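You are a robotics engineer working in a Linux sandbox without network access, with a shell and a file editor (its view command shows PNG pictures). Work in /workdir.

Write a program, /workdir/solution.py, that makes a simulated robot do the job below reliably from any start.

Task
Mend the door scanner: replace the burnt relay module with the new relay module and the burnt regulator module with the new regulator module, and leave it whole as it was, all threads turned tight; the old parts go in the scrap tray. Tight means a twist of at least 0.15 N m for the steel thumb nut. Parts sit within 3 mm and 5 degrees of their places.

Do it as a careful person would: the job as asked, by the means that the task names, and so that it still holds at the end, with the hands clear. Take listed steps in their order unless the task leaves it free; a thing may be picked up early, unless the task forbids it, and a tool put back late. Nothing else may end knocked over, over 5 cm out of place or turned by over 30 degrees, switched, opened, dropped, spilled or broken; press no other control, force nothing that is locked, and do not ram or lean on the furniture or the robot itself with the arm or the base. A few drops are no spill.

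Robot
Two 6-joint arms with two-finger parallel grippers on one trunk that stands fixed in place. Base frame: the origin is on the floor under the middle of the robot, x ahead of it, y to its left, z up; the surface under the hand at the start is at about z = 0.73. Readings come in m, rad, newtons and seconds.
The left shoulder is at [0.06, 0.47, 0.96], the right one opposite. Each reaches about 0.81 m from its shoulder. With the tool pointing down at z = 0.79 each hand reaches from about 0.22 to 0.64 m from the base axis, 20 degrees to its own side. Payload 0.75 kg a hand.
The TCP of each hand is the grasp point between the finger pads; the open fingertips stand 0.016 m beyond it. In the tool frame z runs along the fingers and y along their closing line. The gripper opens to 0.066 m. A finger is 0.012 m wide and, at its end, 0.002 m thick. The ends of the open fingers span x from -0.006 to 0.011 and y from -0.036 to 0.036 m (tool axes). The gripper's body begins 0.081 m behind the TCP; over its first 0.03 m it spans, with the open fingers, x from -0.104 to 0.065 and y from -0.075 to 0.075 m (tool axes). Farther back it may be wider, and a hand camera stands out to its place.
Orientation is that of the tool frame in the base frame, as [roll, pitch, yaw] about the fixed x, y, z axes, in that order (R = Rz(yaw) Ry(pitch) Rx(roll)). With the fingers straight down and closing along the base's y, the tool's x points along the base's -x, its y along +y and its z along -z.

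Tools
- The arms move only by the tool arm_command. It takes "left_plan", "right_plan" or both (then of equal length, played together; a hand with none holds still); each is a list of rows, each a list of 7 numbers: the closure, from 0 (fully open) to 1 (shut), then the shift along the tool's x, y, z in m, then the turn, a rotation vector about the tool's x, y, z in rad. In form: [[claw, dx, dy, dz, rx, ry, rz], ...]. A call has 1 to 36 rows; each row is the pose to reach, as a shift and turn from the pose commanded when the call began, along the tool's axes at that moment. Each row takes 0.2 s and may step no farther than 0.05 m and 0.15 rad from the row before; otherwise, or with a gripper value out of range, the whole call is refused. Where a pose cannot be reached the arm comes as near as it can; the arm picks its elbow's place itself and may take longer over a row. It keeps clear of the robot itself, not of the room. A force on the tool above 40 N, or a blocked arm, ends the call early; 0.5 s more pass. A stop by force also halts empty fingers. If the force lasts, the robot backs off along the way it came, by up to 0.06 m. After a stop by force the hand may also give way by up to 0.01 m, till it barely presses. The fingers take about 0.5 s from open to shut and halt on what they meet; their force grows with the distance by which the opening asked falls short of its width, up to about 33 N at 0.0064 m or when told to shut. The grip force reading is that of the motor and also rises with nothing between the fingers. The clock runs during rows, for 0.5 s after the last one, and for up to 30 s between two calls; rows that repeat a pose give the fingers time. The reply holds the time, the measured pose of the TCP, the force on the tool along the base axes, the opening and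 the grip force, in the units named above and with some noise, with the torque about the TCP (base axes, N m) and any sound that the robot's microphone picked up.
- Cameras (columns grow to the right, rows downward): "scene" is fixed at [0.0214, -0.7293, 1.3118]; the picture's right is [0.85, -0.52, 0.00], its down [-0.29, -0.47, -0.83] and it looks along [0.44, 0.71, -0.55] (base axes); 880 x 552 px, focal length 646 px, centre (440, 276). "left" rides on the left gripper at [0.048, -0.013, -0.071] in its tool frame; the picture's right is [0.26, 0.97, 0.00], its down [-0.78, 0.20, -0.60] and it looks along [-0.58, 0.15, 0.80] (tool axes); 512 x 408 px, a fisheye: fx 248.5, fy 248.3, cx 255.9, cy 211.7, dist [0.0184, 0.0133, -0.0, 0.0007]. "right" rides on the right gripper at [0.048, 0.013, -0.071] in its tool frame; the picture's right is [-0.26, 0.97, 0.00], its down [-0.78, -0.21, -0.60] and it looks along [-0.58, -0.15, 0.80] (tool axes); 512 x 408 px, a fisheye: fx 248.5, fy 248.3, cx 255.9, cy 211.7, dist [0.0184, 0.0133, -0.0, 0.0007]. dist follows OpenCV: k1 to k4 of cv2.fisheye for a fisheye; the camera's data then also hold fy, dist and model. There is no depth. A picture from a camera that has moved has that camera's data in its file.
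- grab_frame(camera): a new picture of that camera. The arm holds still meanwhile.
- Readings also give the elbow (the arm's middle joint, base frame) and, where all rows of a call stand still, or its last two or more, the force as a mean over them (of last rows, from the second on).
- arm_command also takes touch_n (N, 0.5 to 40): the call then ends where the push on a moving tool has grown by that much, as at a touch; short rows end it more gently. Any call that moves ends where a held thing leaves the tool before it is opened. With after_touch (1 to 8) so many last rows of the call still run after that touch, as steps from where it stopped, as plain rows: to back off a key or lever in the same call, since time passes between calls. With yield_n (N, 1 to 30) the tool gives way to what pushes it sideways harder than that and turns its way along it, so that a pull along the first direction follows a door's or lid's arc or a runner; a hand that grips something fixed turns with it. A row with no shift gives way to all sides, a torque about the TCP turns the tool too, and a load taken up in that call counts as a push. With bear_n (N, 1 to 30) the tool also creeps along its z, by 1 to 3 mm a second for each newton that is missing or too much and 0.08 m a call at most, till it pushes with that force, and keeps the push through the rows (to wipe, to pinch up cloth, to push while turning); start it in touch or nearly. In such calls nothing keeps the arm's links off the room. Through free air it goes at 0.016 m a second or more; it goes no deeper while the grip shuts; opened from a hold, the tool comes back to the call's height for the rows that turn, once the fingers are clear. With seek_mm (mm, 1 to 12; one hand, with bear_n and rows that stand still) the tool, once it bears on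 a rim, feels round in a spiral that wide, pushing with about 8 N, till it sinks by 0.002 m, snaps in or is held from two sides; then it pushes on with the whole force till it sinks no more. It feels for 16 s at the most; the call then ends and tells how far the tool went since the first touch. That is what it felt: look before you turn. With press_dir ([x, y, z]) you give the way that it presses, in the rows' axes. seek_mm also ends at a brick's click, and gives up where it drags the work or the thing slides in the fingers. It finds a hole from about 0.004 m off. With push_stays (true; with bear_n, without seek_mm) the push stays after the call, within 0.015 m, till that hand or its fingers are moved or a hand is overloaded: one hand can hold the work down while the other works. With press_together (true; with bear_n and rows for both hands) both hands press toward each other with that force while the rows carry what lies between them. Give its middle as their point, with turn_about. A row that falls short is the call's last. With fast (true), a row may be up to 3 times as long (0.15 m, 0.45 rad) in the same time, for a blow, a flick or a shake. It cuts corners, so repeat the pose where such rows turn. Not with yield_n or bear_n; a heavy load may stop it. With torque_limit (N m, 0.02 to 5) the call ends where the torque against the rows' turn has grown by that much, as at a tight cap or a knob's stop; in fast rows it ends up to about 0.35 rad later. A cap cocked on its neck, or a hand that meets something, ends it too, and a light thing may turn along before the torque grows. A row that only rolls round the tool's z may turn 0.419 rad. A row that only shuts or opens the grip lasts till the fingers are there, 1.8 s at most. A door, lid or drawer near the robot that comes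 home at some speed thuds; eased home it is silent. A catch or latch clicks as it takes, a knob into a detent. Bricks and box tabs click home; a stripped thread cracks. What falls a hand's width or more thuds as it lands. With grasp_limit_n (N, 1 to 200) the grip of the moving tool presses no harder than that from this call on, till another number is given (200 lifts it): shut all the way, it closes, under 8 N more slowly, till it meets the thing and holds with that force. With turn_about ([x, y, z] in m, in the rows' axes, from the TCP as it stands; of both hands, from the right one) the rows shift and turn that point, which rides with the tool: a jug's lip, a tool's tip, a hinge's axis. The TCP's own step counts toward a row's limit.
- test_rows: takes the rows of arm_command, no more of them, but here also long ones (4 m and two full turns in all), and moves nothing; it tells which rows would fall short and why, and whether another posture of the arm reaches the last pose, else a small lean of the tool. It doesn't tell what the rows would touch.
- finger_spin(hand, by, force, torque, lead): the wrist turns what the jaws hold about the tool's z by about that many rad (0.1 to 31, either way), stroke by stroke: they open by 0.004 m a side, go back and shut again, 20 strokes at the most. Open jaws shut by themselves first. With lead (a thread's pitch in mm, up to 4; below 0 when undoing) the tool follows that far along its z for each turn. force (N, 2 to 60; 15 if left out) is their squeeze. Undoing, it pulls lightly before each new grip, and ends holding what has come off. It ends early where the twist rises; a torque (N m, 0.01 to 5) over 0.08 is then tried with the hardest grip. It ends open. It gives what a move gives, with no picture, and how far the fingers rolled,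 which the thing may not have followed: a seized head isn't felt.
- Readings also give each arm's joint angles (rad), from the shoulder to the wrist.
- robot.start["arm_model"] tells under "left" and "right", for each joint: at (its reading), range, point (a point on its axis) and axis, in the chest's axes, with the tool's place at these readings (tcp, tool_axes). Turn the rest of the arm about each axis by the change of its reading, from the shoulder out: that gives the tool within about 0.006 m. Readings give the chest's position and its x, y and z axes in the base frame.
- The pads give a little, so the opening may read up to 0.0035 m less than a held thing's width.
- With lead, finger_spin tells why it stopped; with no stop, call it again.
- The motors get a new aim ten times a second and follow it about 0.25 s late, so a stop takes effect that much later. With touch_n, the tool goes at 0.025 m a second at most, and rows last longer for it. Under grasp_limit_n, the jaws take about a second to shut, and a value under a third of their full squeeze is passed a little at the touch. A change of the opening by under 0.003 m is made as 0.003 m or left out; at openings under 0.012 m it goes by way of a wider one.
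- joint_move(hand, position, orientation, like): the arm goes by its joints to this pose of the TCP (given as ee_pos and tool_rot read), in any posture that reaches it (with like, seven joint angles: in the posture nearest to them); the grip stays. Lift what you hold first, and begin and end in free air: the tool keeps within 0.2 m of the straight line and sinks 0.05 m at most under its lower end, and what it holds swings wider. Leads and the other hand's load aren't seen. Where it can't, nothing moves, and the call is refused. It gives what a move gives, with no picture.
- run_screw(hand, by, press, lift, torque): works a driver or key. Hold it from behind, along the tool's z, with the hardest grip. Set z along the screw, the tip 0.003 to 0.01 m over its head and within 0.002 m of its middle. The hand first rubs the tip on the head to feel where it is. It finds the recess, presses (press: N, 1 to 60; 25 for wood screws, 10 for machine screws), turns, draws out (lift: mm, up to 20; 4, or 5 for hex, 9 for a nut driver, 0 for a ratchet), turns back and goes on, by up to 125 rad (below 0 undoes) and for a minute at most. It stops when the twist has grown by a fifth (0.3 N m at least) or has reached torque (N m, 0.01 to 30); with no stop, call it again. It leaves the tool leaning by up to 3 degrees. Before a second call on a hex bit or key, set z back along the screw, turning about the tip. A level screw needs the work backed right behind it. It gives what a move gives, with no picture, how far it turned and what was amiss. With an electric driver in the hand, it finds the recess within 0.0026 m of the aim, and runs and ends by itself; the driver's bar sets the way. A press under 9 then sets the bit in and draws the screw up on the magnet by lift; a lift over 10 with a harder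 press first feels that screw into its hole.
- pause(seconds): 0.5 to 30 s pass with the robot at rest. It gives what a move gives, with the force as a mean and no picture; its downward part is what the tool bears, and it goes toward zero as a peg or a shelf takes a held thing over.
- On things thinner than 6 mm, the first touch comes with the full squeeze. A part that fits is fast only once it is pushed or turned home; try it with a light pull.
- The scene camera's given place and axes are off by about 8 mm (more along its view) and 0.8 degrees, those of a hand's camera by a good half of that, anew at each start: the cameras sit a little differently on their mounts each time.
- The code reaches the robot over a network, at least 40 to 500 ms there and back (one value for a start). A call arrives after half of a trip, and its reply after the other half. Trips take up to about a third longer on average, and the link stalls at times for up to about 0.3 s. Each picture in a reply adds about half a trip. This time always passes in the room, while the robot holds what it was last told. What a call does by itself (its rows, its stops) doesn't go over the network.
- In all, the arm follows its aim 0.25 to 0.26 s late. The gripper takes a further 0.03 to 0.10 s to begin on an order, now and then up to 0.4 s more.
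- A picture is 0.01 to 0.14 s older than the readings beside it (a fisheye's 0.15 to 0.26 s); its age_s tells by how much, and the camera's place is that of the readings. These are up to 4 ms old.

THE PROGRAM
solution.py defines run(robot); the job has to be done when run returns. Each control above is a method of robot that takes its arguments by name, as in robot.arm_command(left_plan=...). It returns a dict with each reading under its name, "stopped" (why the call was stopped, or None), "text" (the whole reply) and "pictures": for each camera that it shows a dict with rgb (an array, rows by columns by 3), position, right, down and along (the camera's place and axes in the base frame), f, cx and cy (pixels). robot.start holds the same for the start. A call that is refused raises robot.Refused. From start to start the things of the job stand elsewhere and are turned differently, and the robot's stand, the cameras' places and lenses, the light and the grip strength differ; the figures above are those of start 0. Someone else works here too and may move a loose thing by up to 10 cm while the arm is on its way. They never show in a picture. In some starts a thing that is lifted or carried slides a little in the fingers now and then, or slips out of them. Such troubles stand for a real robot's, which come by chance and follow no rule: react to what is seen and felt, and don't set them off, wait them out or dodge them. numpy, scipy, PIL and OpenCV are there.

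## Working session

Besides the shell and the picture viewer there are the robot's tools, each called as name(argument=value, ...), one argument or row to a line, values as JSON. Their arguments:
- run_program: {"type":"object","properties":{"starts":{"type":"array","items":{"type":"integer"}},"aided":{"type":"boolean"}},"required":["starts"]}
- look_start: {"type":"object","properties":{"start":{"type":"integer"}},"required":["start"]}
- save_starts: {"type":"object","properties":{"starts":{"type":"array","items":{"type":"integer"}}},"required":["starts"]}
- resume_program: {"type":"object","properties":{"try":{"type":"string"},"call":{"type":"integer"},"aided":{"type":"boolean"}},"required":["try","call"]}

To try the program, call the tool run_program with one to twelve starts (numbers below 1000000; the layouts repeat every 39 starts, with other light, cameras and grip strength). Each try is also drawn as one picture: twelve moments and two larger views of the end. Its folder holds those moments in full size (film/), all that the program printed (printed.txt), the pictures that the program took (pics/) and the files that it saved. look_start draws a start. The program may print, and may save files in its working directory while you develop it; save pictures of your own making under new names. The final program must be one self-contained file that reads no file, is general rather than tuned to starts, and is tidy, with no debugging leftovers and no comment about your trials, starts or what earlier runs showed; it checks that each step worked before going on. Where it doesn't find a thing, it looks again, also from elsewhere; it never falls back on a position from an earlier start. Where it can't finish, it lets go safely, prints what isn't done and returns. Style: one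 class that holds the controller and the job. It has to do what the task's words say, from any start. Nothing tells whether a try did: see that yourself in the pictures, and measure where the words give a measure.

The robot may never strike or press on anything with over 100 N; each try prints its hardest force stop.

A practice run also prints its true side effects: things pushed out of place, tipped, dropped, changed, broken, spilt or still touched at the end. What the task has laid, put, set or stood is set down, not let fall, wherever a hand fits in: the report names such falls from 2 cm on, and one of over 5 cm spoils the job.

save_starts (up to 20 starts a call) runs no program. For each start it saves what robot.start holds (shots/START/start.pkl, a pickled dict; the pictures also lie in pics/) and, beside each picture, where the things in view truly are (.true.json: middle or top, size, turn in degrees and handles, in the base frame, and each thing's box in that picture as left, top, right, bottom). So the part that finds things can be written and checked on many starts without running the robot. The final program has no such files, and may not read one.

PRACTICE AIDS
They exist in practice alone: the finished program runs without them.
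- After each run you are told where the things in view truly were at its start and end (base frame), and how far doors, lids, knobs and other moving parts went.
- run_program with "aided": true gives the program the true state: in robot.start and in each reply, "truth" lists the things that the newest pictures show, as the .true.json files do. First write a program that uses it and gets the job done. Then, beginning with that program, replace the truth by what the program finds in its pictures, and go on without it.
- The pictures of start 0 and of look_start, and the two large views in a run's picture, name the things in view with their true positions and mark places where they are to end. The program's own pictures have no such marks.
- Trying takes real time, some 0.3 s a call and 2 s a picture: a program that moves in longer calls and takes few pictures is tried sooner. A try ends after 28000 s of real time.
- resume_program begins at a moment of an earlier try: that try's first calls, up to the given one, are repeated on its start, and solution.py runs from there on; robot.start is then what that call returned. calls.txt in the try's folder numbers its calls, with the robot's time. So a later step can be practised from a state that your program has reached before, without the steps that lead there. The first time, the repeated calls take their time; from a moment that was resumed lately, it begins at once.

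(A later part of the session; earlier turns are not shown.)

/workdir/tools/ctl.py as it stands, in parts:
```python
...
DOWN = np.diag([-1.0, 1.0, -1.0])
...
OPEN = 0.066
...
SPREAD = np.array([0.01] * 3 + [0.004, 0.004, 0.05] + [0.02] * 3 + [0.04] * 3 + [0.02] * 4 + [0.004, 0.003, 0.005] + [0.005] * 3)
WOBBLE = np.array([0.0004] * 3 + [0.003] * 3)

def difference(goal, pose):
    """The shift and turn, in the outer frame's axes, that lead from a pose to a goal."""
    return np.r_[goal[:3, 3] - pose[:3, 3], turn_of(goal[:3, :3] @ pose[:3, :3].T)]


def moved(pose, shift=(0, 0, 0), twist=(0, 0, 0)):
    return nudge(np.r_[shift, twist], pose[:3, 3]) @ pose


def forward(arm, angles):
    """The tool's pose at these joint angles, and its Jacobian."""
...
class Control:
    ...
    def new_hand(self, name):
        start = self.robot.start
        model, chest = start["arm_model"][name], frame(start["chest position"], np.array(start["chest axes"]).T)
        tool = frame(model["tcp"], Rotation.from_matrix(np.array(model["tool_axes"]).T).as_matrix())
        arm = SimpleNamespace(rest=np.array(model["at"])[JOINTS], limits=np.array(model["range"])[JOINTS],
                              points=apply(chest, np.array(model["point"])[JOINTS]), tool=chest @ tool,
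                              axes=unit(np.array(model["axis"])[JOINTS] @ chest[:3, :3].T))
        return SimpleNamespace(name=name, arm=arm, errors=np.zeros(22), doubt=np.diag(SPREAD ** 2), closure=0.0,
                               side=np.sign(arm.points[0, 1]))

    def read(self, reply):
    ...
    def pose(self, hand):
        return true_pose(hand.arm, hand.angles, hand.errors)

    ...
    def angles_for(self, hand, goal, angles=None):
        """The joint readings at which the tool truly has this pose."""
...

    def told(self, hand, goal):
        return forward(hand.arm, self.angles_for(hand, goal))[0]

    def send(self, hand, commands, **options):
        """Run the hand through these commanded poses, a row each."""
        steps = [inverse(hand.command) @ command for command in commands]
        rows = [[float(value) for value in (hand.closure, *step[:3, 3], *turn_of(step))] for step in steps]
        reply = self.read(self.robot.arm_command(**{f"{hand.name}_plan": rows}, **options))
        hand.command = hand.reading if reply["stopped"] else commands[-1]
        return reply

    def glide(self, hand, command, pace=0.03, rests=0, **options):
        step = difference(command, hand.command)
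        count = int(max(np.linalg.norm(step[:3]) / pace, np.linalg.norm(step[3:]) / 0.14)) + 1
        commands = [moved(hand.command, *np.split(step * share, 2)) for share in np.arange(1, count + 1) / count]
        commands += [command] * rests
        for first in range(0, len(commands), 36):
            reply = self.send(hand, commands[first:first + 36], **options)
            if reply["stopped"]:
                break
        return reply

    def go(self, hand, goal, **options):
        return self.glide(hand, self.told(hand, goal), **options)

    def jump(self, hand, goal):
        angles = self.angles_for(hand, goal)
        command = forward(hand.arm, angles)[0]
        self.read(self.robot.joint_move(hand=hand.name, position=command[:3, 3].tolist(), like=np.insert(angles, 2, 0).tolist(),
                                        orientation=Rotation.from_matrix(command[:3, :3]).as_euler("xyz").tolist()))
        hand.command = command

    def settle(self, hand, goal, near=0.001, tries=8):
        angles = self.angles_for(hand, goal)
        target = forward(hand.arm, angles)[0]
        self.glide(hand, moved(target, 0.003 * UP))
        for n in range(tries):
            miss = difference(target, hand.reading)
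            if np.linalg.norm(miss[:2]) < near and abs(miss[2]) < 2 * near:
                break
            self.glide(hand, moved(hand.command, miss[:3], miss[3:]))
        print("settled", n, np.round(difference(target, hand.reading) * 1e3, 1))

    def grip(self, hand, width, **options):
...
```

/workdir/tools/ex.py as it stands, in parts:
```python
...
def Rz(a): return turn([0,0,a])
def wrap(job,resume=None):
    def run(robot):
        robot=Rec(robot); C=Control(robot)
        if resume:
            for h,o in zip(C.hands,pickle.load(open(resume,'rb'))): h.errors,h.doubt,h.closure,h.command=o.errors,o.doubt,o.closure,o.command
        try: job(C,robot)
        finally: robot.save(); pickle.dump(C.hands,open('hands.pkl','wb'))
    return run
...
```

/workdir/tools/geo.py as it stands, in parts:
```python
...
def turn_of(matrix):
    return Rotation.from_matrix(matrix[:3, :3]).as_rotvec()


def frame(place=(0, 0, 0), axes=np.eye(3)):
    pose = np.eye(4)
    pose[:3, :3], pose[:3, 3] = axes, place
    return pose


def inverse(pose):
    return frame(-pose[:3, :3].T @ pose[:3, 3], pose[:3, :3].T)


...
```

```bash
cd /workdir && cat tools/parts.py tools/ex.py tools/dev.py tools/dbg.py tools/mont.py solution.py
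```

```text
from geo import *
WHITE,NAVY,STEEL=(215,215,205),(35,60,100),(130,130,135)
COVER=np.array([block(0,0,58,170,0,54,WHITE),block(0,0,44,90,54,54.1,NAVY)])
PLATE=np.array([block(0,0,76,196,0,6,(160,170,190))])
NUT=np.array([disc(0,0,22,0,14,STEEL,0.3),disc(0,0,5.5,14,14.1,(50,50,50))])
import sys,pickle; sys.path.insert(0,'/workdir/tools')
from dev import Rec
from ctl import *
from parts import *
def brief(r,h): print('   ',' | '.join(l.replace(h+'_','') for l in r['text'].split('\n') if not l.startswith(('chest','left_' if h=='right' else 'right_')) and 'elbow' not in l and 'allow' not in l))
def tr(r,*names): print('   truth',[(t['name'],t.get('centre'),t.get('yaw'),t.get('tilt')) for t in r['truth'] if any(n in t['name'] for n in names)])
def last(C): return C.robot.log[-1][2]
def Rz(a): return turn([0,0,a])
def wrap(job,resume=None):
    def run(robot):
        robot=Rec(robot); C=Control(robot)
        if resume:
            for h,o in zip(C.hands,pickle.load(open(resume,'rb'))): h.errors,h.doubt,h.closure,h.command=o.errors,o.doubt,o.closure,o.command
        try: job(C,robot)
        finally: robot.save(); pickle.dump(C.hands,open('hands.pkl','wb'))
    return run
def roll(C,H,by,before=0,**k):
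    n=int(abs(by)/0.41)+1
    rows=[[H.closure,0,0,0,0,0,0]]*before+[[H.closure,0,0,0,0,0,by*i/n] for i in range(1,n+1)]
    r=C.read(C.robot.arm_command(**{H.name+'_plan':rows},**k)); H.command=H.command@frame(axes=Rz(by)); return r
import numpy as np, pickle, time
from scipy.spatial.transform import Rotation as Rot
np.set_printoptions(precision=4,suppress=True,linewidth=160)
def rpy(a): return Rot.from_euler('xyz',a).as_matrix()
def rv(v): return Rot.from_rotvec(v).as_matrix()
def lg(R): return Rot.from_matrix(R).as_rotvec()
DOWN=np.diag([-1.,1,-1])
def Rz(a): return rv([0,0,a])
class Rec:
    """Wraps the robot and logs each call."""
    def __init__(s,robot):
        s._r=robot; s.start=robot.start; s.Refused=robot.Refused; s.log=[('start',{},s._strip(robot.start))]; s.n=0
    def _strip(s,r):
        d=dict(r); d['pictures']={c:dict(p) for c,p in r.get('pictures',{}).items()}; return d
    def __getattr__(s,name):
        f=getattr(s._r,name)
        def g(**k):
            r=f(**k); s.n+=1; s.log.append((name,k,s._strip(r))); return r
        return g
    def save(s): pickle.dump(s.log,open('log.pkl','wb'))
class Arm:
    def __init__(s,robot,hand):
        s.r=robot; s.h=hand; s.take(robot.start); s.cp=s.p.copy(); s.cR=s.R.copy(); s.g=0 if s.w>0.064 else 1
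    def take(s,r):
        s.last=r; h=s.h
        s.p=np.array(r[h+'_ee_pos']); s.R=rpy(r[h+'_tool_rot']); s.w=r[h+'_width']; s.F=np.array(r[h+'_wrist_force']); s.q=np.array(r[h+'_joint angles']); s.T=np.array(r[h+'_wrist_torque'])
        return r
    def row(s,p,R,g): return [float(g),*map(float,s.cR.T@(p-s.cp)),*map(float,lg(s.cR.T@R))]
    def path(s,poses,g=None,**k):
        if g is not None: s.g=g
        r=s.r.arm_command(**{s.h+'_plan':[s.row(p,R,s.g) for p,R in poses]},**k); s.take(r)
        s.cp,s.cR=np.array(poses[-1][0],float),poses[-1][1]
        if r['stopped']: print('STOP',r['stopped']); s.cp,s.cR=s.p.copy(),s.R.copy()
        return r
    def go(s,p,R=None,g=None,step=0.03,rstep=0.14,hold=0,**k):
        R=s.cR if R is None else R; p=np.array(p,float); w=lg(s.cR.T@R)
        n=int(max(1,np.ceil(np.linalg.norm(p-s.cp)/step),np.ceil(np.linalg.norm(w)/rstep)))
        return s.path([(s.cp+(p-s.cp)*t,s.cR@rv(w*t)) for t in list(np.arange(1,n+1)/n)+[1]*hold],g,**k)
    def pic(s): return s.r.grab_frame(camera=s.h)
    def show(s,tag=''):
        print(tag,'p',s.p,'err mm',np.round((s.p-s.cp)*1e3,1),'deg',np.round(np.degrees(lg(s.R@s.cR.T)),2),'F',s.F,'T',s.T,'w',s.w)
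from geo import *
from types import SimpleNamespace as NS
import pickle
from mont import montage
np.set_printoptions(precision=4,suppress=True,linewidth=170)
def campose(pic): return frame(pic['position'],Rotation.from_matrix(np.array([pic['right'],pic['down'],pic['along']]).T).as_matrix())
def mkview(pic,clear=None):
    rgb=pic['rgb'].astype(np.float32); h,w=rgb.shape[:2]
    c=np.zeros((h,w),np.uint8); c[4:-4,4:-4]=1
    if pic.get('model')=='fisheye':
        Y,X=np.mgrid[:h,:w]; c[np.hypot(X-pic['cx'],Y-pic['cy'])>272]=0
    if clear is not None: c&=clear
    return NS(rgb=rgb,lens=pic,pose=campose(pic),clear=c)
def pics(log,cam):
    out=[];last=log[0][2]
    for i,(n,k,r) in enumerate(log):
        if 'left_ee_pos' in r: last=r
        if cam in r['pictures']: out.append((i,r['pictures'][cam],last))
    return out
def toolpose(r,h): return frame(r[h+'_ee_pos'],Rotation.from_euler('xyz',r[h+'_tool_rot']).as_matrix())
def draw(view,bodies,others=[],S=3,crop=True,im=None,meas=True,pad=15):
    if im is None: im=cv2.resize(view.rgb[:,:,::-1].astype(np.uint8),None,fx=S,fy=S,interpolation=cv2.INTER_CUBIC)
    e=edges_seen(view,bodies,others,0.012)
    if len(e['points'])==0: return im
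    px=project(view.lens,apply(inverse(view.pose),e['points'])); off,cl=measure(view,e,px,2)
    for p,o,c in zip(px,off,cl):
        col=(0,255,0) if (c>0.4 and abs(o)<1) else (0,0,255)
        cv2.circle(im,tuple(np.round(((p+0.5)*S-0.5)*16).astype(int)),16,col,-1,cv2.LINE_AA,4)
    if crop:
        a=np.maximum(px.min(0)-pad,0)*S; b=(px.max(0)+pad)*S
        im=im[int(a[1]):int(b[1]),int(a[0]):int(b[0])]
    return im
def ortho(view,T,xr,yr,z=0,res=0.2):
    """picture right = -y, picture down = -x of frame T (mm)"""
    xs=np.arange(xr[1],xr[0],-res); ys=np.arange(yr[1],yr[0],-res); Y,X=np.meshgrid(ys,xs)
    P=apply(T,np.c_[X.ravel(),Y.ravel(),0*X.ravel()+z]*MM)
    uv=project(view.lens,apply(inverse(view.pose),P)).reshape(*X.shape,2).astype(np.float32)
    return np.clip(cv2.remap(view.rgb[:,:,::-1].copy(),uv[...,0],uv[...,1],cv2.INTER_CUBIC),0,255).astype(np.uint8)
def ticks(im,xr,yr,res=0.2,step=10):
    im=im.copy()
    for y in range(int(np.ceil(yr[0]/step))*step,int(yr[1]),step):
        u=int(round((yr[1]-y)/res)); cv2.line(im,(u,0),(u,8),(0,255,255),1); cv2.line(im,(u,im.shape[0]-8),(u,im.shape[0]),(0,255,255),1); cv2.putText(im,str(y),(u-10,im.shape[0]-12),0,0.35,(0,255,255),1)
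        for x in range(int(np.ceil(xr[0]/step))*step,int(xr[1]),step): cv2.circle(im,(u,int(round((xr[1]-x)/res))),1,(0,255,255),-1)
    for x in range(int(np.ceil(xr[0]/step))*step,int(xr[1]),step):
        v=int(round((xr[1]-x)/res)); cv2.putText(im,str(x),(2,v+4),0,0.35,(0,255,255),1)
    return im
def fitbox(im,w,h):
    s=min(w/im.shape[1],h/im.shape[0]); im=cv2.resize(im,None,fx=s,fy=s,interpolation=cv2.INTER_AREA if s<1 else cv2.INTER_CUBIC)
    o=np.zeros((h,w,3),np.uint8); o[:im.shape[0],:im.shape[1]]=im[:h,:w]; return o
def sheet(ims,cols,w,h,out='/workdir/view/m1.png',labels=None): montage([fitbox(i,w,h) for i in ims],cols,w,out,labels)
import sys,cv2,numpy as np
def montage(files,cols,w,out,labels=None):
    ims=[]
    for i,f in enumerate(files):
        im=cv2.imread(f) if isinstance(f,str) else f
        h=int(im.shape[0]*w/im.shape[1]); im=cv2.resize(im,(w,h),interpolation=cv2.INTER_AREA if w<im.shape[1] else cv2.INTER_CUBIC)
        lab=labels[i] if labels else (f if isinstance(f,str) else str(i))
        cv2.putText(im,lab[-32:],(3,14),0,0.45,(0,255,255),1)
        ims.append(im)
    H=max(i.shape[0] for i in ims)
    ims=[np.pad(i,((0,H-i.shape[0]),(0,0),(0,0))) for i in ims]
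    while len(ims)%cols: ims.append(np.zeros_like(ims[0]))
    cv2.imwrite(out,np.vstack([np.hstack(ims[i:i+cols]) for i in range(0,len(ims),cols)]))
if __name__=='__main__':
    montage(sys.argv[4:],int(sys.argv[2]),int(sys.argv[3]),sys.argv[1])
import sys; sys.path.insert(0,'/workdir/tools')
from ex import *
def job(C,robot):
    L,H=C.hands
    S=frame([0.4183,-0.115,0.741])
    for h in C.hands: print('fingers',C.learn_fingers(h,C.view_of(robot.start['pictures'][h.name],h)),h.errors[16:])
    C.go(L,frame([0.33,0.25,1.0],DOWN))
    B=[(PLATE,S),(COVER,S@frame([0,0,.006]))]+[(NUT,S@frame([0,y*.066,.060])) for y in (-1,1)]
    for yaw,dz in ((-1,.18),(0,.14),(1.2,.14)):
        C.go(H,frame(apply(S,[0,0,dz]),Rz(yaw)@DOWN),rests=1); v=C.look(H); print('place',C.learn_place(H,v,B))
    for y in (-1,):
        n=apply(S,[0,y*.066,.060]); R=Rz(0.7)@DOWN
        H.closure=0.45
        C.go(H,frame(n+[0,0,.055],R),rests=1); v=C.look(H); print('place',C.learn_place(H,v,B))
        C.settle(H,frame(n+[0,0,.038],R)); C.settle(H,frame(n+[0,0,.0195],R))
        brief(roll(C,H,2.8-H.angles[5]),'right')
        for k in range(14):
            print('stroke',k)
            brief(C.grip(H,0),'right')
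            brief(roll(C,H,-5.6),'right'); C.look(H); tr(last(C),'nut','plate')
            if k>=5:
                z=H.reading[2,3]; c=H.command
                brief(C.glide(H,moved(c,[0,0,.016]),rests=2),'right');  C.look(H); tr(last(C),'nut','plate')
                t=[t for t in last(C)['truth'] if 'plate' in t['name']][0]
                if H.reading[2,3]-z>0.006 and t['tilt']==0 and t['centre'][2]<0.777: print('off'); break
                C.glide(H,moved(c,[0,0,-0.002]))
                H.command=H.command
            C.grip(H,0.034); roll(C,H,5.6); C.glide(H,moved(H.command,[0,0,.0009 if k<5 else .0029]))
        brief(C.glide(H,moved(H.command,[0,0,.02]),rests=2),'right');  C.look(H); tr(last(C),'nut','plate')
run=wrap(job)
```

View /workdir/start0/pics/000_scene.png

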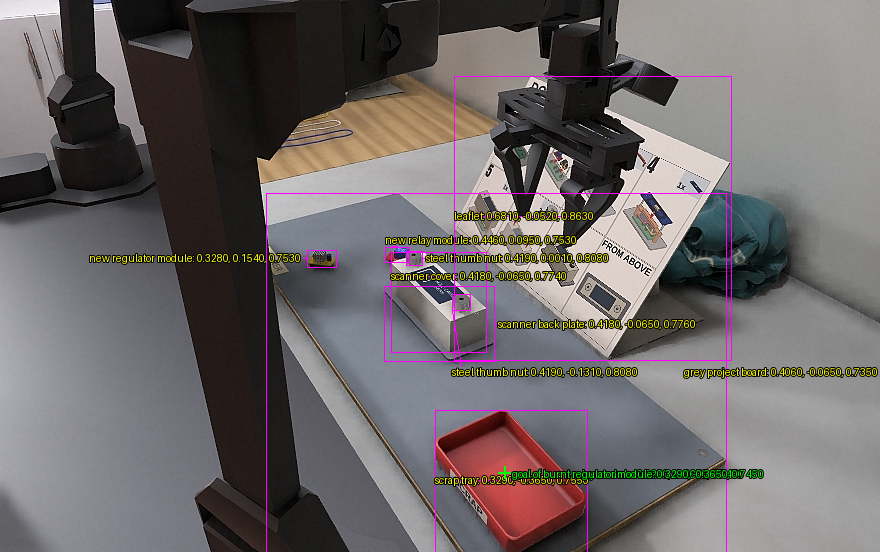

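```bash
cd /workdir && ls runs/008_start2 runs/008_start2/film | head -60; cat runs/008_start2/printed.txt | cut -c1-330 | head -70; cat shots/2/pics/000_scene.true.json | head -c 3000
```

```text
runs/008_start2:
calls.txt
film
film.png
hands.pkl
log.pkl
pics
printed.txt
solution.py

runs/008_start2/film:
00_0s.png
01_13s.png
02_30s.png
03_43s.png
04_55s.png
05_66s.png
06_83s.png
07_95s.png
08_105s.png
09_119s.png
10_142s.png
11_157s.png
fingers 0.9381190580626328 [ 0.001  -0.0023 -0.0079 -0.0043 -0.0048  0.0049]
fingers 0.9778445237212711 [ 0.0042 -0.0009 -0.0058  0.0003 -0.0001 -0.0027]
place 0.8503855723273261
place 0.7441522165848009
place 0.9074862072026502
place 0.6314141761762256
settled 7 [ 1.   1.1  1.7  7.3 -6.1  0.2]
settled 7 [ 0.9  0.5  1.   0.7 -1.4 -1.1]
    time_s: 28.5 | ee_pos: [0.4194, -0.1772, 0.8204] | tool_rot: [3.125, -0.005, 1.049] | wrist_force: [0.2, -0.3, -2.4] | wrist_torque: [0.05, -0.06, -0.03] | width: 0.036 | grip_force: 0.1 | joint angles: [0.689, 0.559, 0.0, 1.585, -0.016, 0.986, 2.789]
stroke 0
    time_s: 29.7 | ee_pos: [0.4205, -0.1773, 0.8207] | tool_rot: [3.122, -0.007, 1.044] | wrist_force: [3.7, 1.2, 0.2] | mean force: [2.92, 1.91, -0.44] | wrist_torque: [0.0, 0.32, -0.01] | width: 0.0209 | grip_force: 33.3 | joint angles: [0.689, 0.559, 0.0, 1.585, -0.019, 0.984, 2.796]
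    time_s: 33.2 | ee_pos: [0.4215, -0.1801, 0.8216] | tool_rot: [3.131, -0.014, 0.349] | wrist_force: [1.7, 0.8, 0.0] | wrist_torque: [-0.29, 0.14, 0.01] | width: 0.0209 | grip_force: 33.4 | joint angles: [0.682, 0.555, 0.0, 1.587, -0.019, 0.988, -2.798]
   truth [('steel thumb nut', [0.419, -0.05, 0.808], -90.0, 0), ('steel thumb nut', [0.419, -0.182, 0.809], -130.0, 0), ('scanner back plate', [0.419, -0.116, 0.777], -90.0, 0)]
stroke 1
    time_s: 39.8 | ee_pos: [0.4213, -0.1778, 0.8231] | tool_rot: [3.124, -0.01, 1.037] | wrist_force: [1.5, 0.3, 0.9] | mean force: [1.32, 0.18, -0.69] | wrist_torque: [0.01, -0.02, 0.01] | width: 0.0209 | grip_force: 33.0 | joint angles: [0.686, 0.553, 0.0, 1.585, -0.016, 0.986, 2.798]
    time_s: 43.2 | ee_pos: [0.4224, -0.1814, 0.8238] | tool_rot: [3.129, -0.019, 0.349] | wrist_force: [2.4, -0.4, -0.5] | wrist_torque: [0.07, 0.02, 0.02] | width: 0.0209 | grip_force: 33.1 | joint angles: [0.681, 0.55, 0.0, 1.588, -0.023, 0.988, -2.798]
   truth [('steel thumb nut', [0.418, -0.052, 0.808], -90.0, 0), ('steel thumb nut', [0.418, -0.184, 0.81], -168.0, 0), ('scanner back plate', [0.418, -0.118, 0.777], -90.0, 0)]
stroke 2
    time_s: 50.1 | ee_pos: [0.4213, -0.1773, 0.8253] | tool_rot: [3.121, -0.014, 1.042] | wrist_force: [4.0, 3.3, 0.1] | mean force: [3.03, 2.3, -0.15] | wrist_torque: [-0.08, 0.03, 0.01] | width: 0.0191 | grip_force: 33.1 | joint angles: [0.688, 0.548, 0.0, 1.587, -0.017, 0.986, 2.796]
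    time_s: 52.1 | ee_pos: [0.4132, -0.169, 0.8269] | tool_rot: [3.135, 0.019, 2.965] | wrist_force: [-0.5, -0.2, -0.7] | wrist_torque: [0.06, -0.14, 0.03] | width: 0.0 | grip_force: 25.3 | joint angles: [0.71, 0.545, 0.0, 1.585, -0.01, 0.995, 0.89] | stopped in row 5 (right hand): the held thing left the tool; the commanded pos
   truth [('steel thumb nut', [0.418, -0.053, 0.808], -90.0, 0), ('steel thumb nut', [0.418, -0.185, 0.81], -156.0, 0), ('scanner back plate', [0.418, -0.119, 0.776], -90.0, 0)]
stroke 3
    time_s: 57.2 | ee_pos: [0.4152, -0.1699, 0.8281] | tool_rot: [3.136, -0.023, 0.789] | wrist_force: [0.6, 0.2, -0.9] | mean force: [2.38, 1.54, -0.3] | wrist_torque: [0.07, -0.11, 0.04] | width: 0.0 | grip_force: 25.2 | joint angles: [0.703, 0.541, 0.0, 1.587, -0.003, 0.99, 3.058]
    time_s: 60.8 | ee_pos: [0.4142, -0.1698, 0.8279] | tool_rot: [-3.133, -0.018, 0.103] | wrist_force: [1.5, 1.4, -0.6] | wrist_torque: [0.03, -0.06, 0.02] | width: 0.0 | grip_force: 24.9 | joint angles: [0.703, 0.541, 0.0, 1.587, -0.003, 0.993, -2.539]
   truth [('steel thumb nut', [0.42, -0.056, 0.808], -92.0, 0), ('steel thumb nut', [0.416, -0.188, 0.81], -142.0, 0), ('scanner back plate', [0.418, -0.122, 0.776], -92.0, 0)]
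stroke 4
    time_s: 67.5 | ee_pos: [0.415, -0.1681, 0.8313] | tool_rot: [3.138, -0.028, 0.789] | wrist_force: [-2.2, -0.6, 0.6] | mean force: [-0.74, -0.83, 0.9] | wrist_torque: [0.08, -0.15, -0.04] | width: 0.0 | grip_force: 25.8 | joint angles: [0.705, 0.536, 0.0, 1.585, -0.002, 0.991, 3.058]
    time_s: 70.9 | ee_pos: [0.4148, -0.1689, 0.8307] | tool_rot: [-3.128, -0.024, 0.096] | wrist_force: [1.8, 2.2, 0.8] | wrist_torque: [-0.11, 0.15, -0.01] | width: 0.0 | grip_force: 25.2 | joint angles: [0.705, 0.536, 0.0, 1.587, -0.003, 0.991, -2.532]
   truth [('steel thumb nut', [0.427, -0.064, 0.808], -96.0, 0), ('steel thumb nut', [0.414, -0.195, 0.81], -36.0, 0), ('scanner back plate', [0.42, -0.129, 0.776], -96.0, 0)]
stroke 5
    time_s: 77.6 | ee_pos: [0.4159, -0.1684, 0.8328] | tool_rot: [3.138, -0.03, 0.787] | wrist_force: [-0.6, -0.7, 1.7] | mean force: [-0.55, -0.48, 1.55] | wrist_torque: [0.02, -0.09, 0.0] | width: 0.0 | grip_force: 26.1 | joint angles: [0.703, 0.532, 0.0, 1.583, -0.002, 0.995, 3.058]
    time_s: 81.0 | ee_pos: [0.4149, -0.1697, 0.8319] | tool_rot: [-3.129, -0.021, 0.094] | wrist_force: [-0.4, 0.0, 0.5] | wrist_torque: [0.12, -0.1, 0.0] | width: 0.0 | grip_force: 25.7 | joint angles: [0.703, 0.534, 0.0, 1.587, -0.003, 0.997, -2.532]
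   truth [('steel thumb nut', [0.427, -0.065, 0.808], -96.0, 0), ('steel thumb nut', [0.414, -0.197, 0.81], 50.0, 0), ('scanner back plate', [0.42, -0.131, 0.776], -96.0, 0)]
    time_s: 82.3 | ee_pos: [0.4108, -0.1735, 0.8352] | tool_rot: [3.136, 0.005, 0.099] | wrist_force: [1.2, 2.1, -3.2] | mean force: [0.58, 0.35, -3.67] | wrist_torque: [0.06, -0.09, -0.04] | width: 0.0 | grip_force: 25.7 | joint angles: [0.703, 0.531, 0.0, 1.58, -0.003, 1.038, -2.536]
   truth [('steel thumb nut', [0.427, -0.065, 0.808], -96.0, 0), ('steel thumb nut', [0.414, -0.197, 0.81], 50.0, 0), ('scanner back plate', [0.42, -0.131, 0.776], -96.0, 0)]
stroke 6
    time_s: 89.8 | ee_pos: [0.4143, -0.1702, 0.8313] | tool_rot: [3.138, -0.019, 0.787] | wrist_force: [-1.2, -1.6, -0.7] | mean force: [-0.39, -0.23, -0.43] | wrist_torque: [0.05, -0.13, 0.02] | width: 0.0 | grip_force: 25.9 | joint angles: [0.703, 0.536, 0.0, 1.585, -0.002, 1.002, 3.058]
    time_s: 93.2 | ee_pos: [0.4141, -0.1701, 0.8312] | tool_rot: [-3.131, -0.016, 0.1] | wrist_force: [-0.4, 0.1, 0.0] | wrist_torque: [-0.05, 0.0, 0.0] | width: 0.0 | grip_force: 25.8 | joint angles: [0.703, 0.536, 0.0, 1.585, -0.002, 1.002, -2.538]
   truth [('steel thumb nut', [0.427, -0.066, 0.808], -96.0, 0), ('steel thumb nut', [0.413, -0.197, 0.811], 143.0, 0), ('scanner back plate', [0.42, -0.132, 0.776], -96.0, 0)]
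    time_s: 94.5 | ee_pos: [0.411, -0.173, 0.834] | tool_rot: [3.138, 0.005, 0.101] | wrist_force: [0.8, -0.1, -3.1] | mean force: [-0.03, 0.5, -3.35] | wrist_torque: [0.11, -0.18, 0.03] | width: 0.0 | grip_force: 26.4 | joint angles: [0.703, 0.532, 0.0, 1.578, -0.002, 1.037, -2.539]
   truth [('steel thumb nut', [0.427, -0.066, 0.808], -96.0, 0), ('steel thumb nut', [0.413, -0.197, 0.811], 143.0, 0), ('scanner back plate', [0.42, -0.132, 0.776], -96.0, 0)]
stroke 7
    time_s: 102.0 | ee_pos: [0.4149, -0.1696, 0.8325] | tool_rot: [3.14, -0.021, 0.787] | wrist_force: [-1.2, 0.2, 0.4] | mean force: [-1.3, -1.16, 0.38] | wrist_torque: [0.02, -0.05, -0.01] | width: 0.0 | grip_force: 26.1 | joint angles: [0.703, 0.534, 0.0, 1.581, 0.0, 1.005, 3.058]
    time_s: 105.4 | ee_pos: [0.4145, -0.1698, 0.8319] | tool_rot: [-3.129, -0.017, 0.096] | wrist_force: [1.1, 1.9, 0.1] | wrist_torque: [-0.01, 0.03, -0.01] | width: 0.0 | grip_force: 25.5 | joint angles: [0.703, 0.534, 0.0, 1.583, -0.002, 1.002, -2.534]
   truth [('steel thumb nut', [0.427, -0.067, 0.808], -96.0, 0), ('steel thumb nut', [0.413, -0.198, 0.811], -163.0, 0), ('scanner back plate', [0.42, -0.133, 0.776], -96.0, 0)]
    time_s: 106.7 | ee_pos: [0.4111, -0.1729, 0.8371] | tool_rot: [3.139, 0.004, 0.101] | wrist_force: [0.2, 0.3, -2.9] | mean force: [0.68, 0.45, -4.1] | wrist_torque: [0.07, -0.14, 0.03] | width: 0.0 | grip_force: 25.6 | joint angles: [0.702, 0.525, 0.0, 1.58, -0.002, 1.04, -2.541]
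   truth [('steel thumb nut', [0.427, -0.067, 0.808], -96.0, 0), ('steel thumb nut', [0.413, -0.198, 0.811], -163.0, 0), ('scanner back plate', [0.42, -0.133, 0.776], -96.0, 0)]
stroke 8
    time_s: 114.2 | ee_pos: [0.4143, -0.1695, 0.8336] | tool_rot: [3.136, -0.021, 0.79] | wrist_force: [-1.0, -0.8, -0.6] | mean force: [-0.31, -0.14, 0.24] | wrist_torque: [0.1, -0.14, -0.02] | width: 0.0 | grip_force: 26.0 | joint angles: [0.705, 0.531, 0.0, 1.583, -0.003, 1.005, 3.058]
    time_s: 117.6 | ee_pos: [0.4133, -0.17, 0.8332] | tool_rot: [-3.133, -0.016, 0.093] | wrist_force: [0.1, -0.1, -0.2] | wrist_torque: [-0.01, 0.07, -0.03] | width: 0.0 | grip_force: 25.7 | joint angles: [0.705, 0.532, 0.0, 1.583, -0.003, 1.009, -2.527]
   truth [('steel thumb nut', [0.427, -0.067, 0.808], -96.0, 0), ('steel thumb nut', [0.413, -0.198, 0.811], -113.0, 0), ('scanner back plate', [0.42, -0.133, 0.776], -96.0, 0)]
    time_s: 118.9 | ee_pos: [0.4109, -0.1723, 0.8378] | tool_rot: [3.136, 0.003, 0.096] | wrist_force: [0.8, 0.7, -4.5] | mean force: [0.13, 0.12, -3.61] | wrist_torque: [0.11, -0.11, 0.0] | width: 0.0 | grip_force: 26.1 | joint angles: [0.705, 0.529, 0.0, 1.573, -0.003, 1.047, -2.532]
   truth [('steel thumb nut', [0.427, -0.067, 0.808], -96.0, 0), ('steel thumb nut', [0.413, -0.198, 0.811], -113.0, 0), ('scanner back plate', [0.42, -0.133, 0.776], -96.0, 0)]
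stroke 9
    time_s: 126.4 | ee_pos: [0.4149, -0.1679, 0.8328] | tool_rot: [3.14, -0.025, 0.791] | wrist_force: [-0.7, 0.0, 0.9] | mean force: [0.42, 0.69, 0.0] | wrist_torque: [0.01, -0.05, 0.02] | width: 0.0 | grip_force: 25.8 | joint angles: [0.705, 0.536, 0.0, 1.578, 0.0, 1.004, 3.056]
    time_s: 129.8 | ee_pos: [0.4138, -0.1692, 0.8326] | tool_rot: [-3.133, -0.014, 0.101] | wrist_force: [-0.8, -0.4, 0.0] | wrist_torque: [0.06, -0.09, -0.01] | width: 0.0 | grip_force: 25.8 | joint angles: [0.705, 0.536, 0.0, 1.58, 0.0, 1.011, -2.538]
   truth [('steel thumb nut', [0.427, -0.067, 0.808], -96.0, 0), ('steel thumb nut', [0.413, -0.198, 0.811], -85.0, 0), ('scanner back plate', [0.42, -0.133, 0.776], -96.0, 0)]
    time_s: 131.2 | ee_pos: [0.4102, -0.1725, 0.8382] | tool_rot: [3.138, 0.005, 0.103] | wrist_force: [-0.6, -0.2, -4.1] | mean force: [0.49, 0.08, -3.73] | wrist_torque: [0.12, -0.08, -0.02] | width: 0.0 | grip_force: 26.0 | joint angles: [0.705, 0.525, 0.0, 1.574, 0.0, 1.047, -2.541]
   truth [('steel thumb nut', [0.427, -0.067, 0.808], -96.0, 0), ('steel thumb nut', [0.413, -0.198, 0.811], -85.0, 0), ('scanner back plate', [0.42, -0.133, 0.776], -96.0, 0)]
stroke 10
    time_s: 138.7 | ee_pos: [0.414, -0.1701, 0.8338] | tool_rot: [3.14, -0.018, 0.789] | wrist_force: [0.5, 0.9, -0.7] | mean force: [0.89, 0.66, -0.95] | wrist_torque: [0.07, -0.13, 0.06] | width: 0.0 | grip_force: 25.4 | joint angles: [0.703, 0.531, 0.0, 1.583, 0.0, 1.009, 3.054]
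    time_s: 142.1 | ee_pos: [0.4138, -0.1705, 0.8338] | tool_rot: [-3.134, -0.015, 0.089] | wrist_force: [0.7, 0.2, -0.3] | wrist_torque: [-0.01, 0.06, -0.03] | width: 0.0 | grip_force: 25.7 | joint angles: [0.703, 0.531, 0.0, 1.583, -0.003, 1.012, -2.525]
   truth [('steel thumb nut', [0.427, -0.067, 0.808], -96.0, 0), ('steel thumb nut', [0.413, -0.198, 0.811], -31.0, 0), ('scanner back plate', [0.42, -0.133, 0.776], -96.0, 0)]
    time_s: 143.4 | ee_pos: [0.41, -0.1732, 0.8395] | tool_rot: [3.135, 0.004, 0.101] | wrist_force: [0.3, 0.1, -4.3] | mean force: [0.44, 0.06, -3.35] | wrist_torque: [0.12, -0.16, -0.03] | width: 0.0 | grip_force: 25.4 | joint angles: [0.705, 0.522, 0.0, 1.576, -0.003, 1.049, -2.538]
   truth [('steel thumb nut', [0.427, -0.067, 0.808], -96.0, 0), ('steel thumb nut', [0.413, -0.198, 0.811], -31.0, 0), ('scanner back plate', [0.42, -0.133, 0.776], -96.0, 0)]
stroke 11
    time_s: 151.0 | ee_pos: [0.4142, -0.1698, 0.8344] | tool_rot: [3.136, -0.019, 0.791] | wrist_force: [-1.8, -1.5, -0.5] | mean force: [-0.79, -0.94, -0.49] | wrist_torque: [0.07, -0.14, 0.0] | width: 0.0 | grip_force: 26.0 | joint angles: [0.705, 0.531, 0.0, 1.581, -0.003, 1.011, 3.058]
    time_s: 154.4 | ee_pos: [0.4137, -0.1697, 0.8345] | tool_rot: [-3.133, -0.016, 0.101] | wrist_force: [-0.2, -0.7, -0.9] | wrist_torque: [0.09, -0.11, 0.01] | width: 0.0 | grip_force: 25.6 | joint angles: [0.705, 0.531, 0.0, 1.581, -0.002, 1.012, -2.538]
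   truth [('steel thumb nut', [0.427, -0.067, 0.808], -96.0, 0), ('steel thumb nut', [0.413, -0.198, 0.811], -31.0, 0), ('scanner back plate', [0.42, -0.133, 0.776], -96.0, 0)]
    time_s: 155.7 | ee_pos: [0.4103, -0.1727, 0.8418] | tool_rot: [3.138, 0.003, 0.103] | wrist_force: [0.4, 0.7, -2.4] | mean force: [0.13, 0.32, -3.65] | wrist_torque: [0.1, -0.11, 0.01] | width: 0.0 | grip_force: 25.6 | joint angles: [0.703, 0.518, 0.0, 1.574, -0.002, 1.054, -2.541]
{"time_s": 0.0, "things": [{"name": "scanner cover", "centre": [0.418, -0.115, 0.774], "size": [0.17, 0.058, 0.054], "yaw": -90.0, "tilt": 0, "foot_top_z": [0.747, 0.801], "box": [409, 309, 536, 438]}, {"name": "new relay module", "centre": [0.392, 0.037, 0.753], "size": [0.048, 0.026, 0.024], "yaw": 49.0, "tilt": 0, "foot_top_z": [0.741, 0.765], "box": [369, 310, 388, 341]}, {"name": "new regulator module", "centre": [0.341, 0.181, 0.753], "size": [0.042, 0.024, 0.024], "yaw": 126.0, "tilt": 0, "foot_top_z": [0.741, 0.765], "box": [271, 276, 303, 295]}, {"name": "steel thumb nut", "centre": [0.418, -0.049, 0.808], "size": [0.023, 0.022, 0.014], "yaw": -90.0, "tilt": 0, "foot_top_z": [0.801, 0.815], "box": [425, 315, 444, 334]}, {"name": "steel thumb nut", "centre": [0.418, -0.181, 0.808], "size": [0.023, 0.022, 0.014], "yaw": -90.0, "tilt": 0, "foot_top_z": [0.801, 0.815], "box": [499, 378, 519, 399]}, {"name": "door scrap", "top": [0.329, -0.415, 0.745], "size": [0.144, 0.094], "yaw": -90.0}, {"name": "scanner back plate", "centre": [0.418, -0.115, 0.776], "size": [0.196, 0.076, 0.071], "yaw": -90.0, "tilt": 0, "foot_top_z": [0.741, 0.812], "box": [400, 323, 542, 449]}, {"name": "scrap tray", "centre": [0.329, -0.415, 0.755], "size": [0.15, 0.1, 0.028], "yaw": -90.0, "tilt": 0, "foot_top_z": [0.741, 0.769]}, {"name":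 "grey project board", "centre": [0.406, -0.115, 0.735], "size": [0.8, 0.325, 0.011], "yaw": -90.0, "tilt": 0, "foot_top_z": [0.73, 0.741], "box": [193, 183, 800, 552]}, {"name": "leaflet", "centre": [0.682, -0.102, 0.863], "size": [0.42, 0.193, 0.265], "yaw": -91.0, "tilt": 0, "foot_top_z": [0.73, 0.995], "box": [445, 52, 797, 383]}]}
```

```bash
cd /workdir && python3 - <<'E'
import re
s=open('tools/ctl.py').read()
a=s.index("    def told(self")
s=s[:a]+'''    def send(self, hand, commands, **options):
        """Run the hand through these commanded poses, a row each."""
        steps = [inverse(hand.command) @ command for command in commands]
        rows = [[float(value) for value in (hand.closure, *step[:3, 3], *turn_of(step))] for step in steps]
        reply = self.read(self.robot.arm_command(**{f"{hand.name}_plan": rows}, **options))
        hand.command = hand.reading if reply["stopped"] else commands[-1]
        return reply

    def follow(self, hand, path, free=True, **options):
        """Lead the joints through these angles, each commanded ahead by as much as its friction holds it back."""
        held, ways, commands = hand.angles, np.zeros(6), []
        for angles in path:
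            moves = np.abs(angles - held) > STILL
            ways, held = np.where(moves, np.sign(angles - held), ways), np.where(moves, angles, held)
            aim = angles + hand.lag[:, 0] + hand.lag[:, 1] * ways
            commands.append(forward(hand.arm, aim)[0])
        for first in range(0, len(commands), 36):
            reply = self.send(hand, commands[first:first + 36], fast=True, **options)
            if reply["stopped"]:
                return reply
        if free:
            travel = np.linalg.norm(path[-1][:5] - path[0][:5])
            for joint in np.flatnonzero(ways):
                row, doubt = np.array([1, ways[joint]]), hand.lag_doubt[joint]
                doubt += np.diag([0.05 + min(travel, 0.5), 0.02]) * SLACK[joint] ** 2 * 0.2
                gain = doubt @ row / (row @ doubt @ row + 0.0004 ** 2)
                hand.lag[joint] += gain * (aim[joint] - hand.angles[joint] - row @ hand.lag[joint])
                doubt -= np.outer(gain, row @ doubt)
        return reply

    def go(self, hand, goal, pace=0.025, **options):
        start = self.pose(hand)
        step = difference(goal, start)
        count = int(max(np.linalg.norm(step[:3]) / pace, np.linalg.norm(step[3:]) / 0.14)) + 1
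        path = [hand.angles]
        for share in np.r_[np.arange(1, count) / count, 1 - 0.3 / count, 1, 1]:
            path.append(self.angles_for(hand, moved(start, *np.split(step * share, 2)), path[-1]))
        return self.follow(hand, path, **options)

    def settle(self, hand, goal, near=0.0005, tries=5):
        for n in range(tries):
            self.go(hand, goal)
            miss = difference(goal, self.pose(hand))
            print("   settle", n, np.round(miss * 1e3, 1), np.round((self.angles_for(hand, goal) - hand.angles) * 1e3, 1),
                  np.round(hand.lag.T * 1e3).astype(int).tolist())
            if np.linalg.norm(miss[:2]) < near and abs(miss[2]) < 2 * near:
                break

    def grip(self, hand, width, **options):
        hand.closure = float(np.clip(1 - width / OPEN, 0, 1))
        return self.send(hand, [hand.command] * 2, **options)
'''
s=s.replace("WOBBLE = ","SLACK = np.array([0.004, 0.018, 0.015, 0.004, 0.008, 0.008])\nSTILL = np.array([0.0003, 0.0005, 0.0007, 0.001, 0.001, 0.002])\nWOBBLE = ")
s=s.replace("side=np.sign(arm.points[0, 1]))","side=np.sign(arm.points[0, 1]), lag=np.c_[np.zeros(6), 0.8 * SLACK],\n                               lag_doubt=np.array([np.diag([1, 0.1]) * slack ** 2 for slack in SLACK]))")
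open('tools/ctl.py','w').write(s)
E
cat > solution.py <<'E'
import sys; sys.path.insert(0,'/workdir/tools')
from ex import *
def job(C,robot):
    L,H=C.hands
    rng=np.random.default_rng(1)
    C.go(L,frame([0.33,0.25,1.0],DOWN))
    for H,p0 in ((C.hands[1],[0.39,-0.07,0.87]),(L,[0.39,0.0,0.87])):
        for k in range(14):
            sc=[0.03,0.003,0.001][k%3]
            if k%3==0: p=np.array(p0)+rng.uniform(-1,1,3)*[0.01,0.01,0.03]; yaw=rng.uniform(-1,1)
            else: p=p+rng.normal(size=3)*sc
            print(k,p)
            C.settle(H,frame(p,Rz(yaw)@DOWN),near=0.0003)
        C.go(H,frame([0.33,0.25*H.side,1.0],DOWN))
run=wrap(job)
E
```

```text
(no output)
```

run_program(
  starts=[2],
  aided=true,
)

```text
start 2: the program ran to its end; ended at 196 s after 128 calls; force stops 0; side effects: none; picture: runs/009_start2/film.png
truly, at the start (base frame, m): scanner cover middle [0.418, -0.115, 0.774], turned -90.0 degrees; new relay module middle [0.392, 0.037, 0.753], turned 49.0 degrees; new regulator module middle [0.341, 0.181, 0.753], turned 126.0 degrees; steel thumb nut middle [0.418, -0.049, 0.808], turned -90.0 degrees; steel thumb nut middle [0.418, -0.181, 0.808], turned -90.0 degrees; door scrap top [0.329, -0.415, 0.745], turned -90.0 degrees; scanner back plate middle [0.418, -0.115, 0.776], turned -90.0 degrees; scrap tray middle [0.329, -0.415, 0.755], turned -90.0 degrees; grey project board middle [0.406, -0.115, 0.735], turned -90.0 degrees; leaflet middle [0.682, -0.102, 0.863], turned -91.0 degrees
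truly, at the end (base frame, m): scanner cover middle [0.418, -0.115, 0.774], turned -90.0 degrees; new relay module middle [0.392, 0.037, 0.753], turned 49.0 degrees; new regulator module middle [0.341, 0.181, 0.753], turned 126.0 degrees; steel thumb nut middle [0.418, -0.049, 0.808], turned -90.0 degrees; steel thumb nut middle [0.418, -0.181, 0.808], turned -90.0 degrees; door scrap top [0.329, -0.415, 0.745], turned -90.0 degrees; scrap tray middle [0.329, -0.415, 0.755], turned -90.0 degrees; scanner back plate middle [0.418, -0.115, 0.776], turned -90.0 degrees; grey project board middle [0.406, -0.115, 0.735], turned -90.0 degrees; leaflet middle [0.682, -0.102, 0.863], turned -91.0 degrees
  15.2   2.6] [[-2, -4, -7, -1, 7, 2], [3, 16, 7, 2, 3, 4]]
   settle 1 [-0.3  0.  -0.3 -3.8 -2.9 -4.3] [  0.4  -8.1  16.4  -0.1 -13.1  -3.9] [[-2, -10, 6, -1, -2, -1], [3, 14, 4, 2, 1, 3]]
   settle 2 [ 0.9 -1.8  0.2 -6.3 -4.1  2.7] [ 0.4  3.5 -7.7  0.4 -3.3  3. ] [[-2, -8, 1, -1, -4, 1], [3, 13, 0, 2, 2, 2]]
   settle 3 [ 0.4 -0.8  2.1 -1.2  0.8  2.8] [ -0.2   4.6 -16.    1.3  10.9   2.4] [[-2, -5, -8, -1, 3, 2], [3, 15, 6, 2, -1, 3]]
   settle 4 [-0.9  1.8 -3.   4.6  0.9 -1.2] [  0.1  -7.2  23.7  -2.  -12.2  -1. ] [[-2, -11, 9, -2, -4, 2], [3, 13, 1, 2, -5, 3]]
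11 [0.398  0.0035 0.8754]
   settle 0 [-0.  -1.6  1.7 -9.1 -3.  -1.3] [ 0.6 -4.4  2.8  2.9 -7.6 -0.8] [[-2, -14, 11, 0, -9, 1], [3, 15, 2, 1, -3, 3]]
   settle 1 [ 0.7 -0.5 -0.4  0.7 -2.5 -1.3] [ 0.4  4.6 -7.5 -2.4  2.  -0.9] [[-2, -10, 6, -2, -7, 1], [3, 14, 0, 0, -3, 3]]
   settle 2 [-0.7  0.1  0.4  3.9  4.1 -1.3] [ 0.5  3.7 -8.4  1.  10.2 -0.9] [[-1, -8, 1, -1, -1, 1], [3, 15, 4, 0, 1, 3]]
   settle 3 [-0.4  1.5 -0.6  4.7  7.4 -2.2] [-2.1  1.3 -0.6  3.3  7.4 -4.5] [[-2, -7, 0, 1, 3, 1], [2, 15, 4, 1, 2, 3]]
   settle 4 [ 0.6  0.   2.1 -2.1 -4.6 -1.4] [-0.  -4.4  1.5 -2.5 -1.5 -1.3] [[-2, -10, 0, -1, 2, 0], [2, 14, 4, 0, 2, 3]]
12 [ 0.3875 -0.0037  0.8815]
   settle 0 [ 0.3 -0.2  0.4 -2.  -3.3 -2.2] [ 0.4 -2.8  4.1 -1.6 -4.8 -1.7] [[-2, -12, 4, -1, -1, -1], [3, 15, 3, 1, 1, 4]]
   settle 1 [ 0.3 -0.  -0.9  0.1 -0.4 -1.2] [-0.2  1.4  0.5 -0.4 -2.  -1.4] [[-2, -11, 4, -2, -2, -1], [2, 15, 3, 1, 2, 4]]
   settle 2 [-0.4 -0.5  0.3 -2.9  2.  -0.3] [-0.1 -0.9  0.7  3.3 -1.1 -0.5] [[-2, -11, 4, -2, -3, -1], [2, 15, 3, 1, 2, 4]]
   settle 3 [-0.2  0.5 -0.8  2.6  0.6 -0.4] [ 0.1 -0.2  3.  -1.  -0.4 -0.2] [[-2, -12, 6, -2, -3, -1], [2, 15, 4, 1, 2, 4]]
   settle 4 [-0.2 -1.2  1.2 -4.2  0.4  0.7] [ 0.5  1.1 -6.1  2.7  1.8  1.1] [[-2, -12, 2, -2, -3, -1], [2, 15, 2, 1, 2, 4]]
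13 [ 0.3883 -0.0039  0.8807]
   settle 0 [-1.5 -1.  -1.7  2.5  2.6  1.6] [ 2.9  4.9 -3.9  0.7  2.4  4.4] [[-1, -8, -1, -2, -2, -1], [2, 17, 4, 1, 3, 4]]
   settle 1 [-0.6  0.6 -3.3  2.9  6.4  0.8] [-0.9  3.4  4.5  3.6 -1.9 -0.2] [[-1, -6, 3, -2, -3, -1], [1, 17, 3, 1, 3, 4]]
   settle 2 [ 0.1 -0.4  3.2 -4.   0.7  1.6] [-0.7 -2.  -6.9  2.9  6.   0.9] [[-2, -7, -1, 0, 0, -1], [1, 17, 0, 1, 1, 4]]
   settle 3 [-0.   0.2 -2.3  3.2  3.9  1.6] [-0.6  6.3 -4.5  1.4  3.   1. ] [[-2, -4, -4, 0, 2, -1], [2, 14, 2, 2, 2, 4]]
   settle 4 [ 0.2  0.2  1.2 -0.  -5.3  0.8] [ 1.1 -5.2  6.  -4.4 -3.9  2. ] [[-1, -7, 0, -2, 0, -1], [1, 12, 0, 1, 1, 4]]
```

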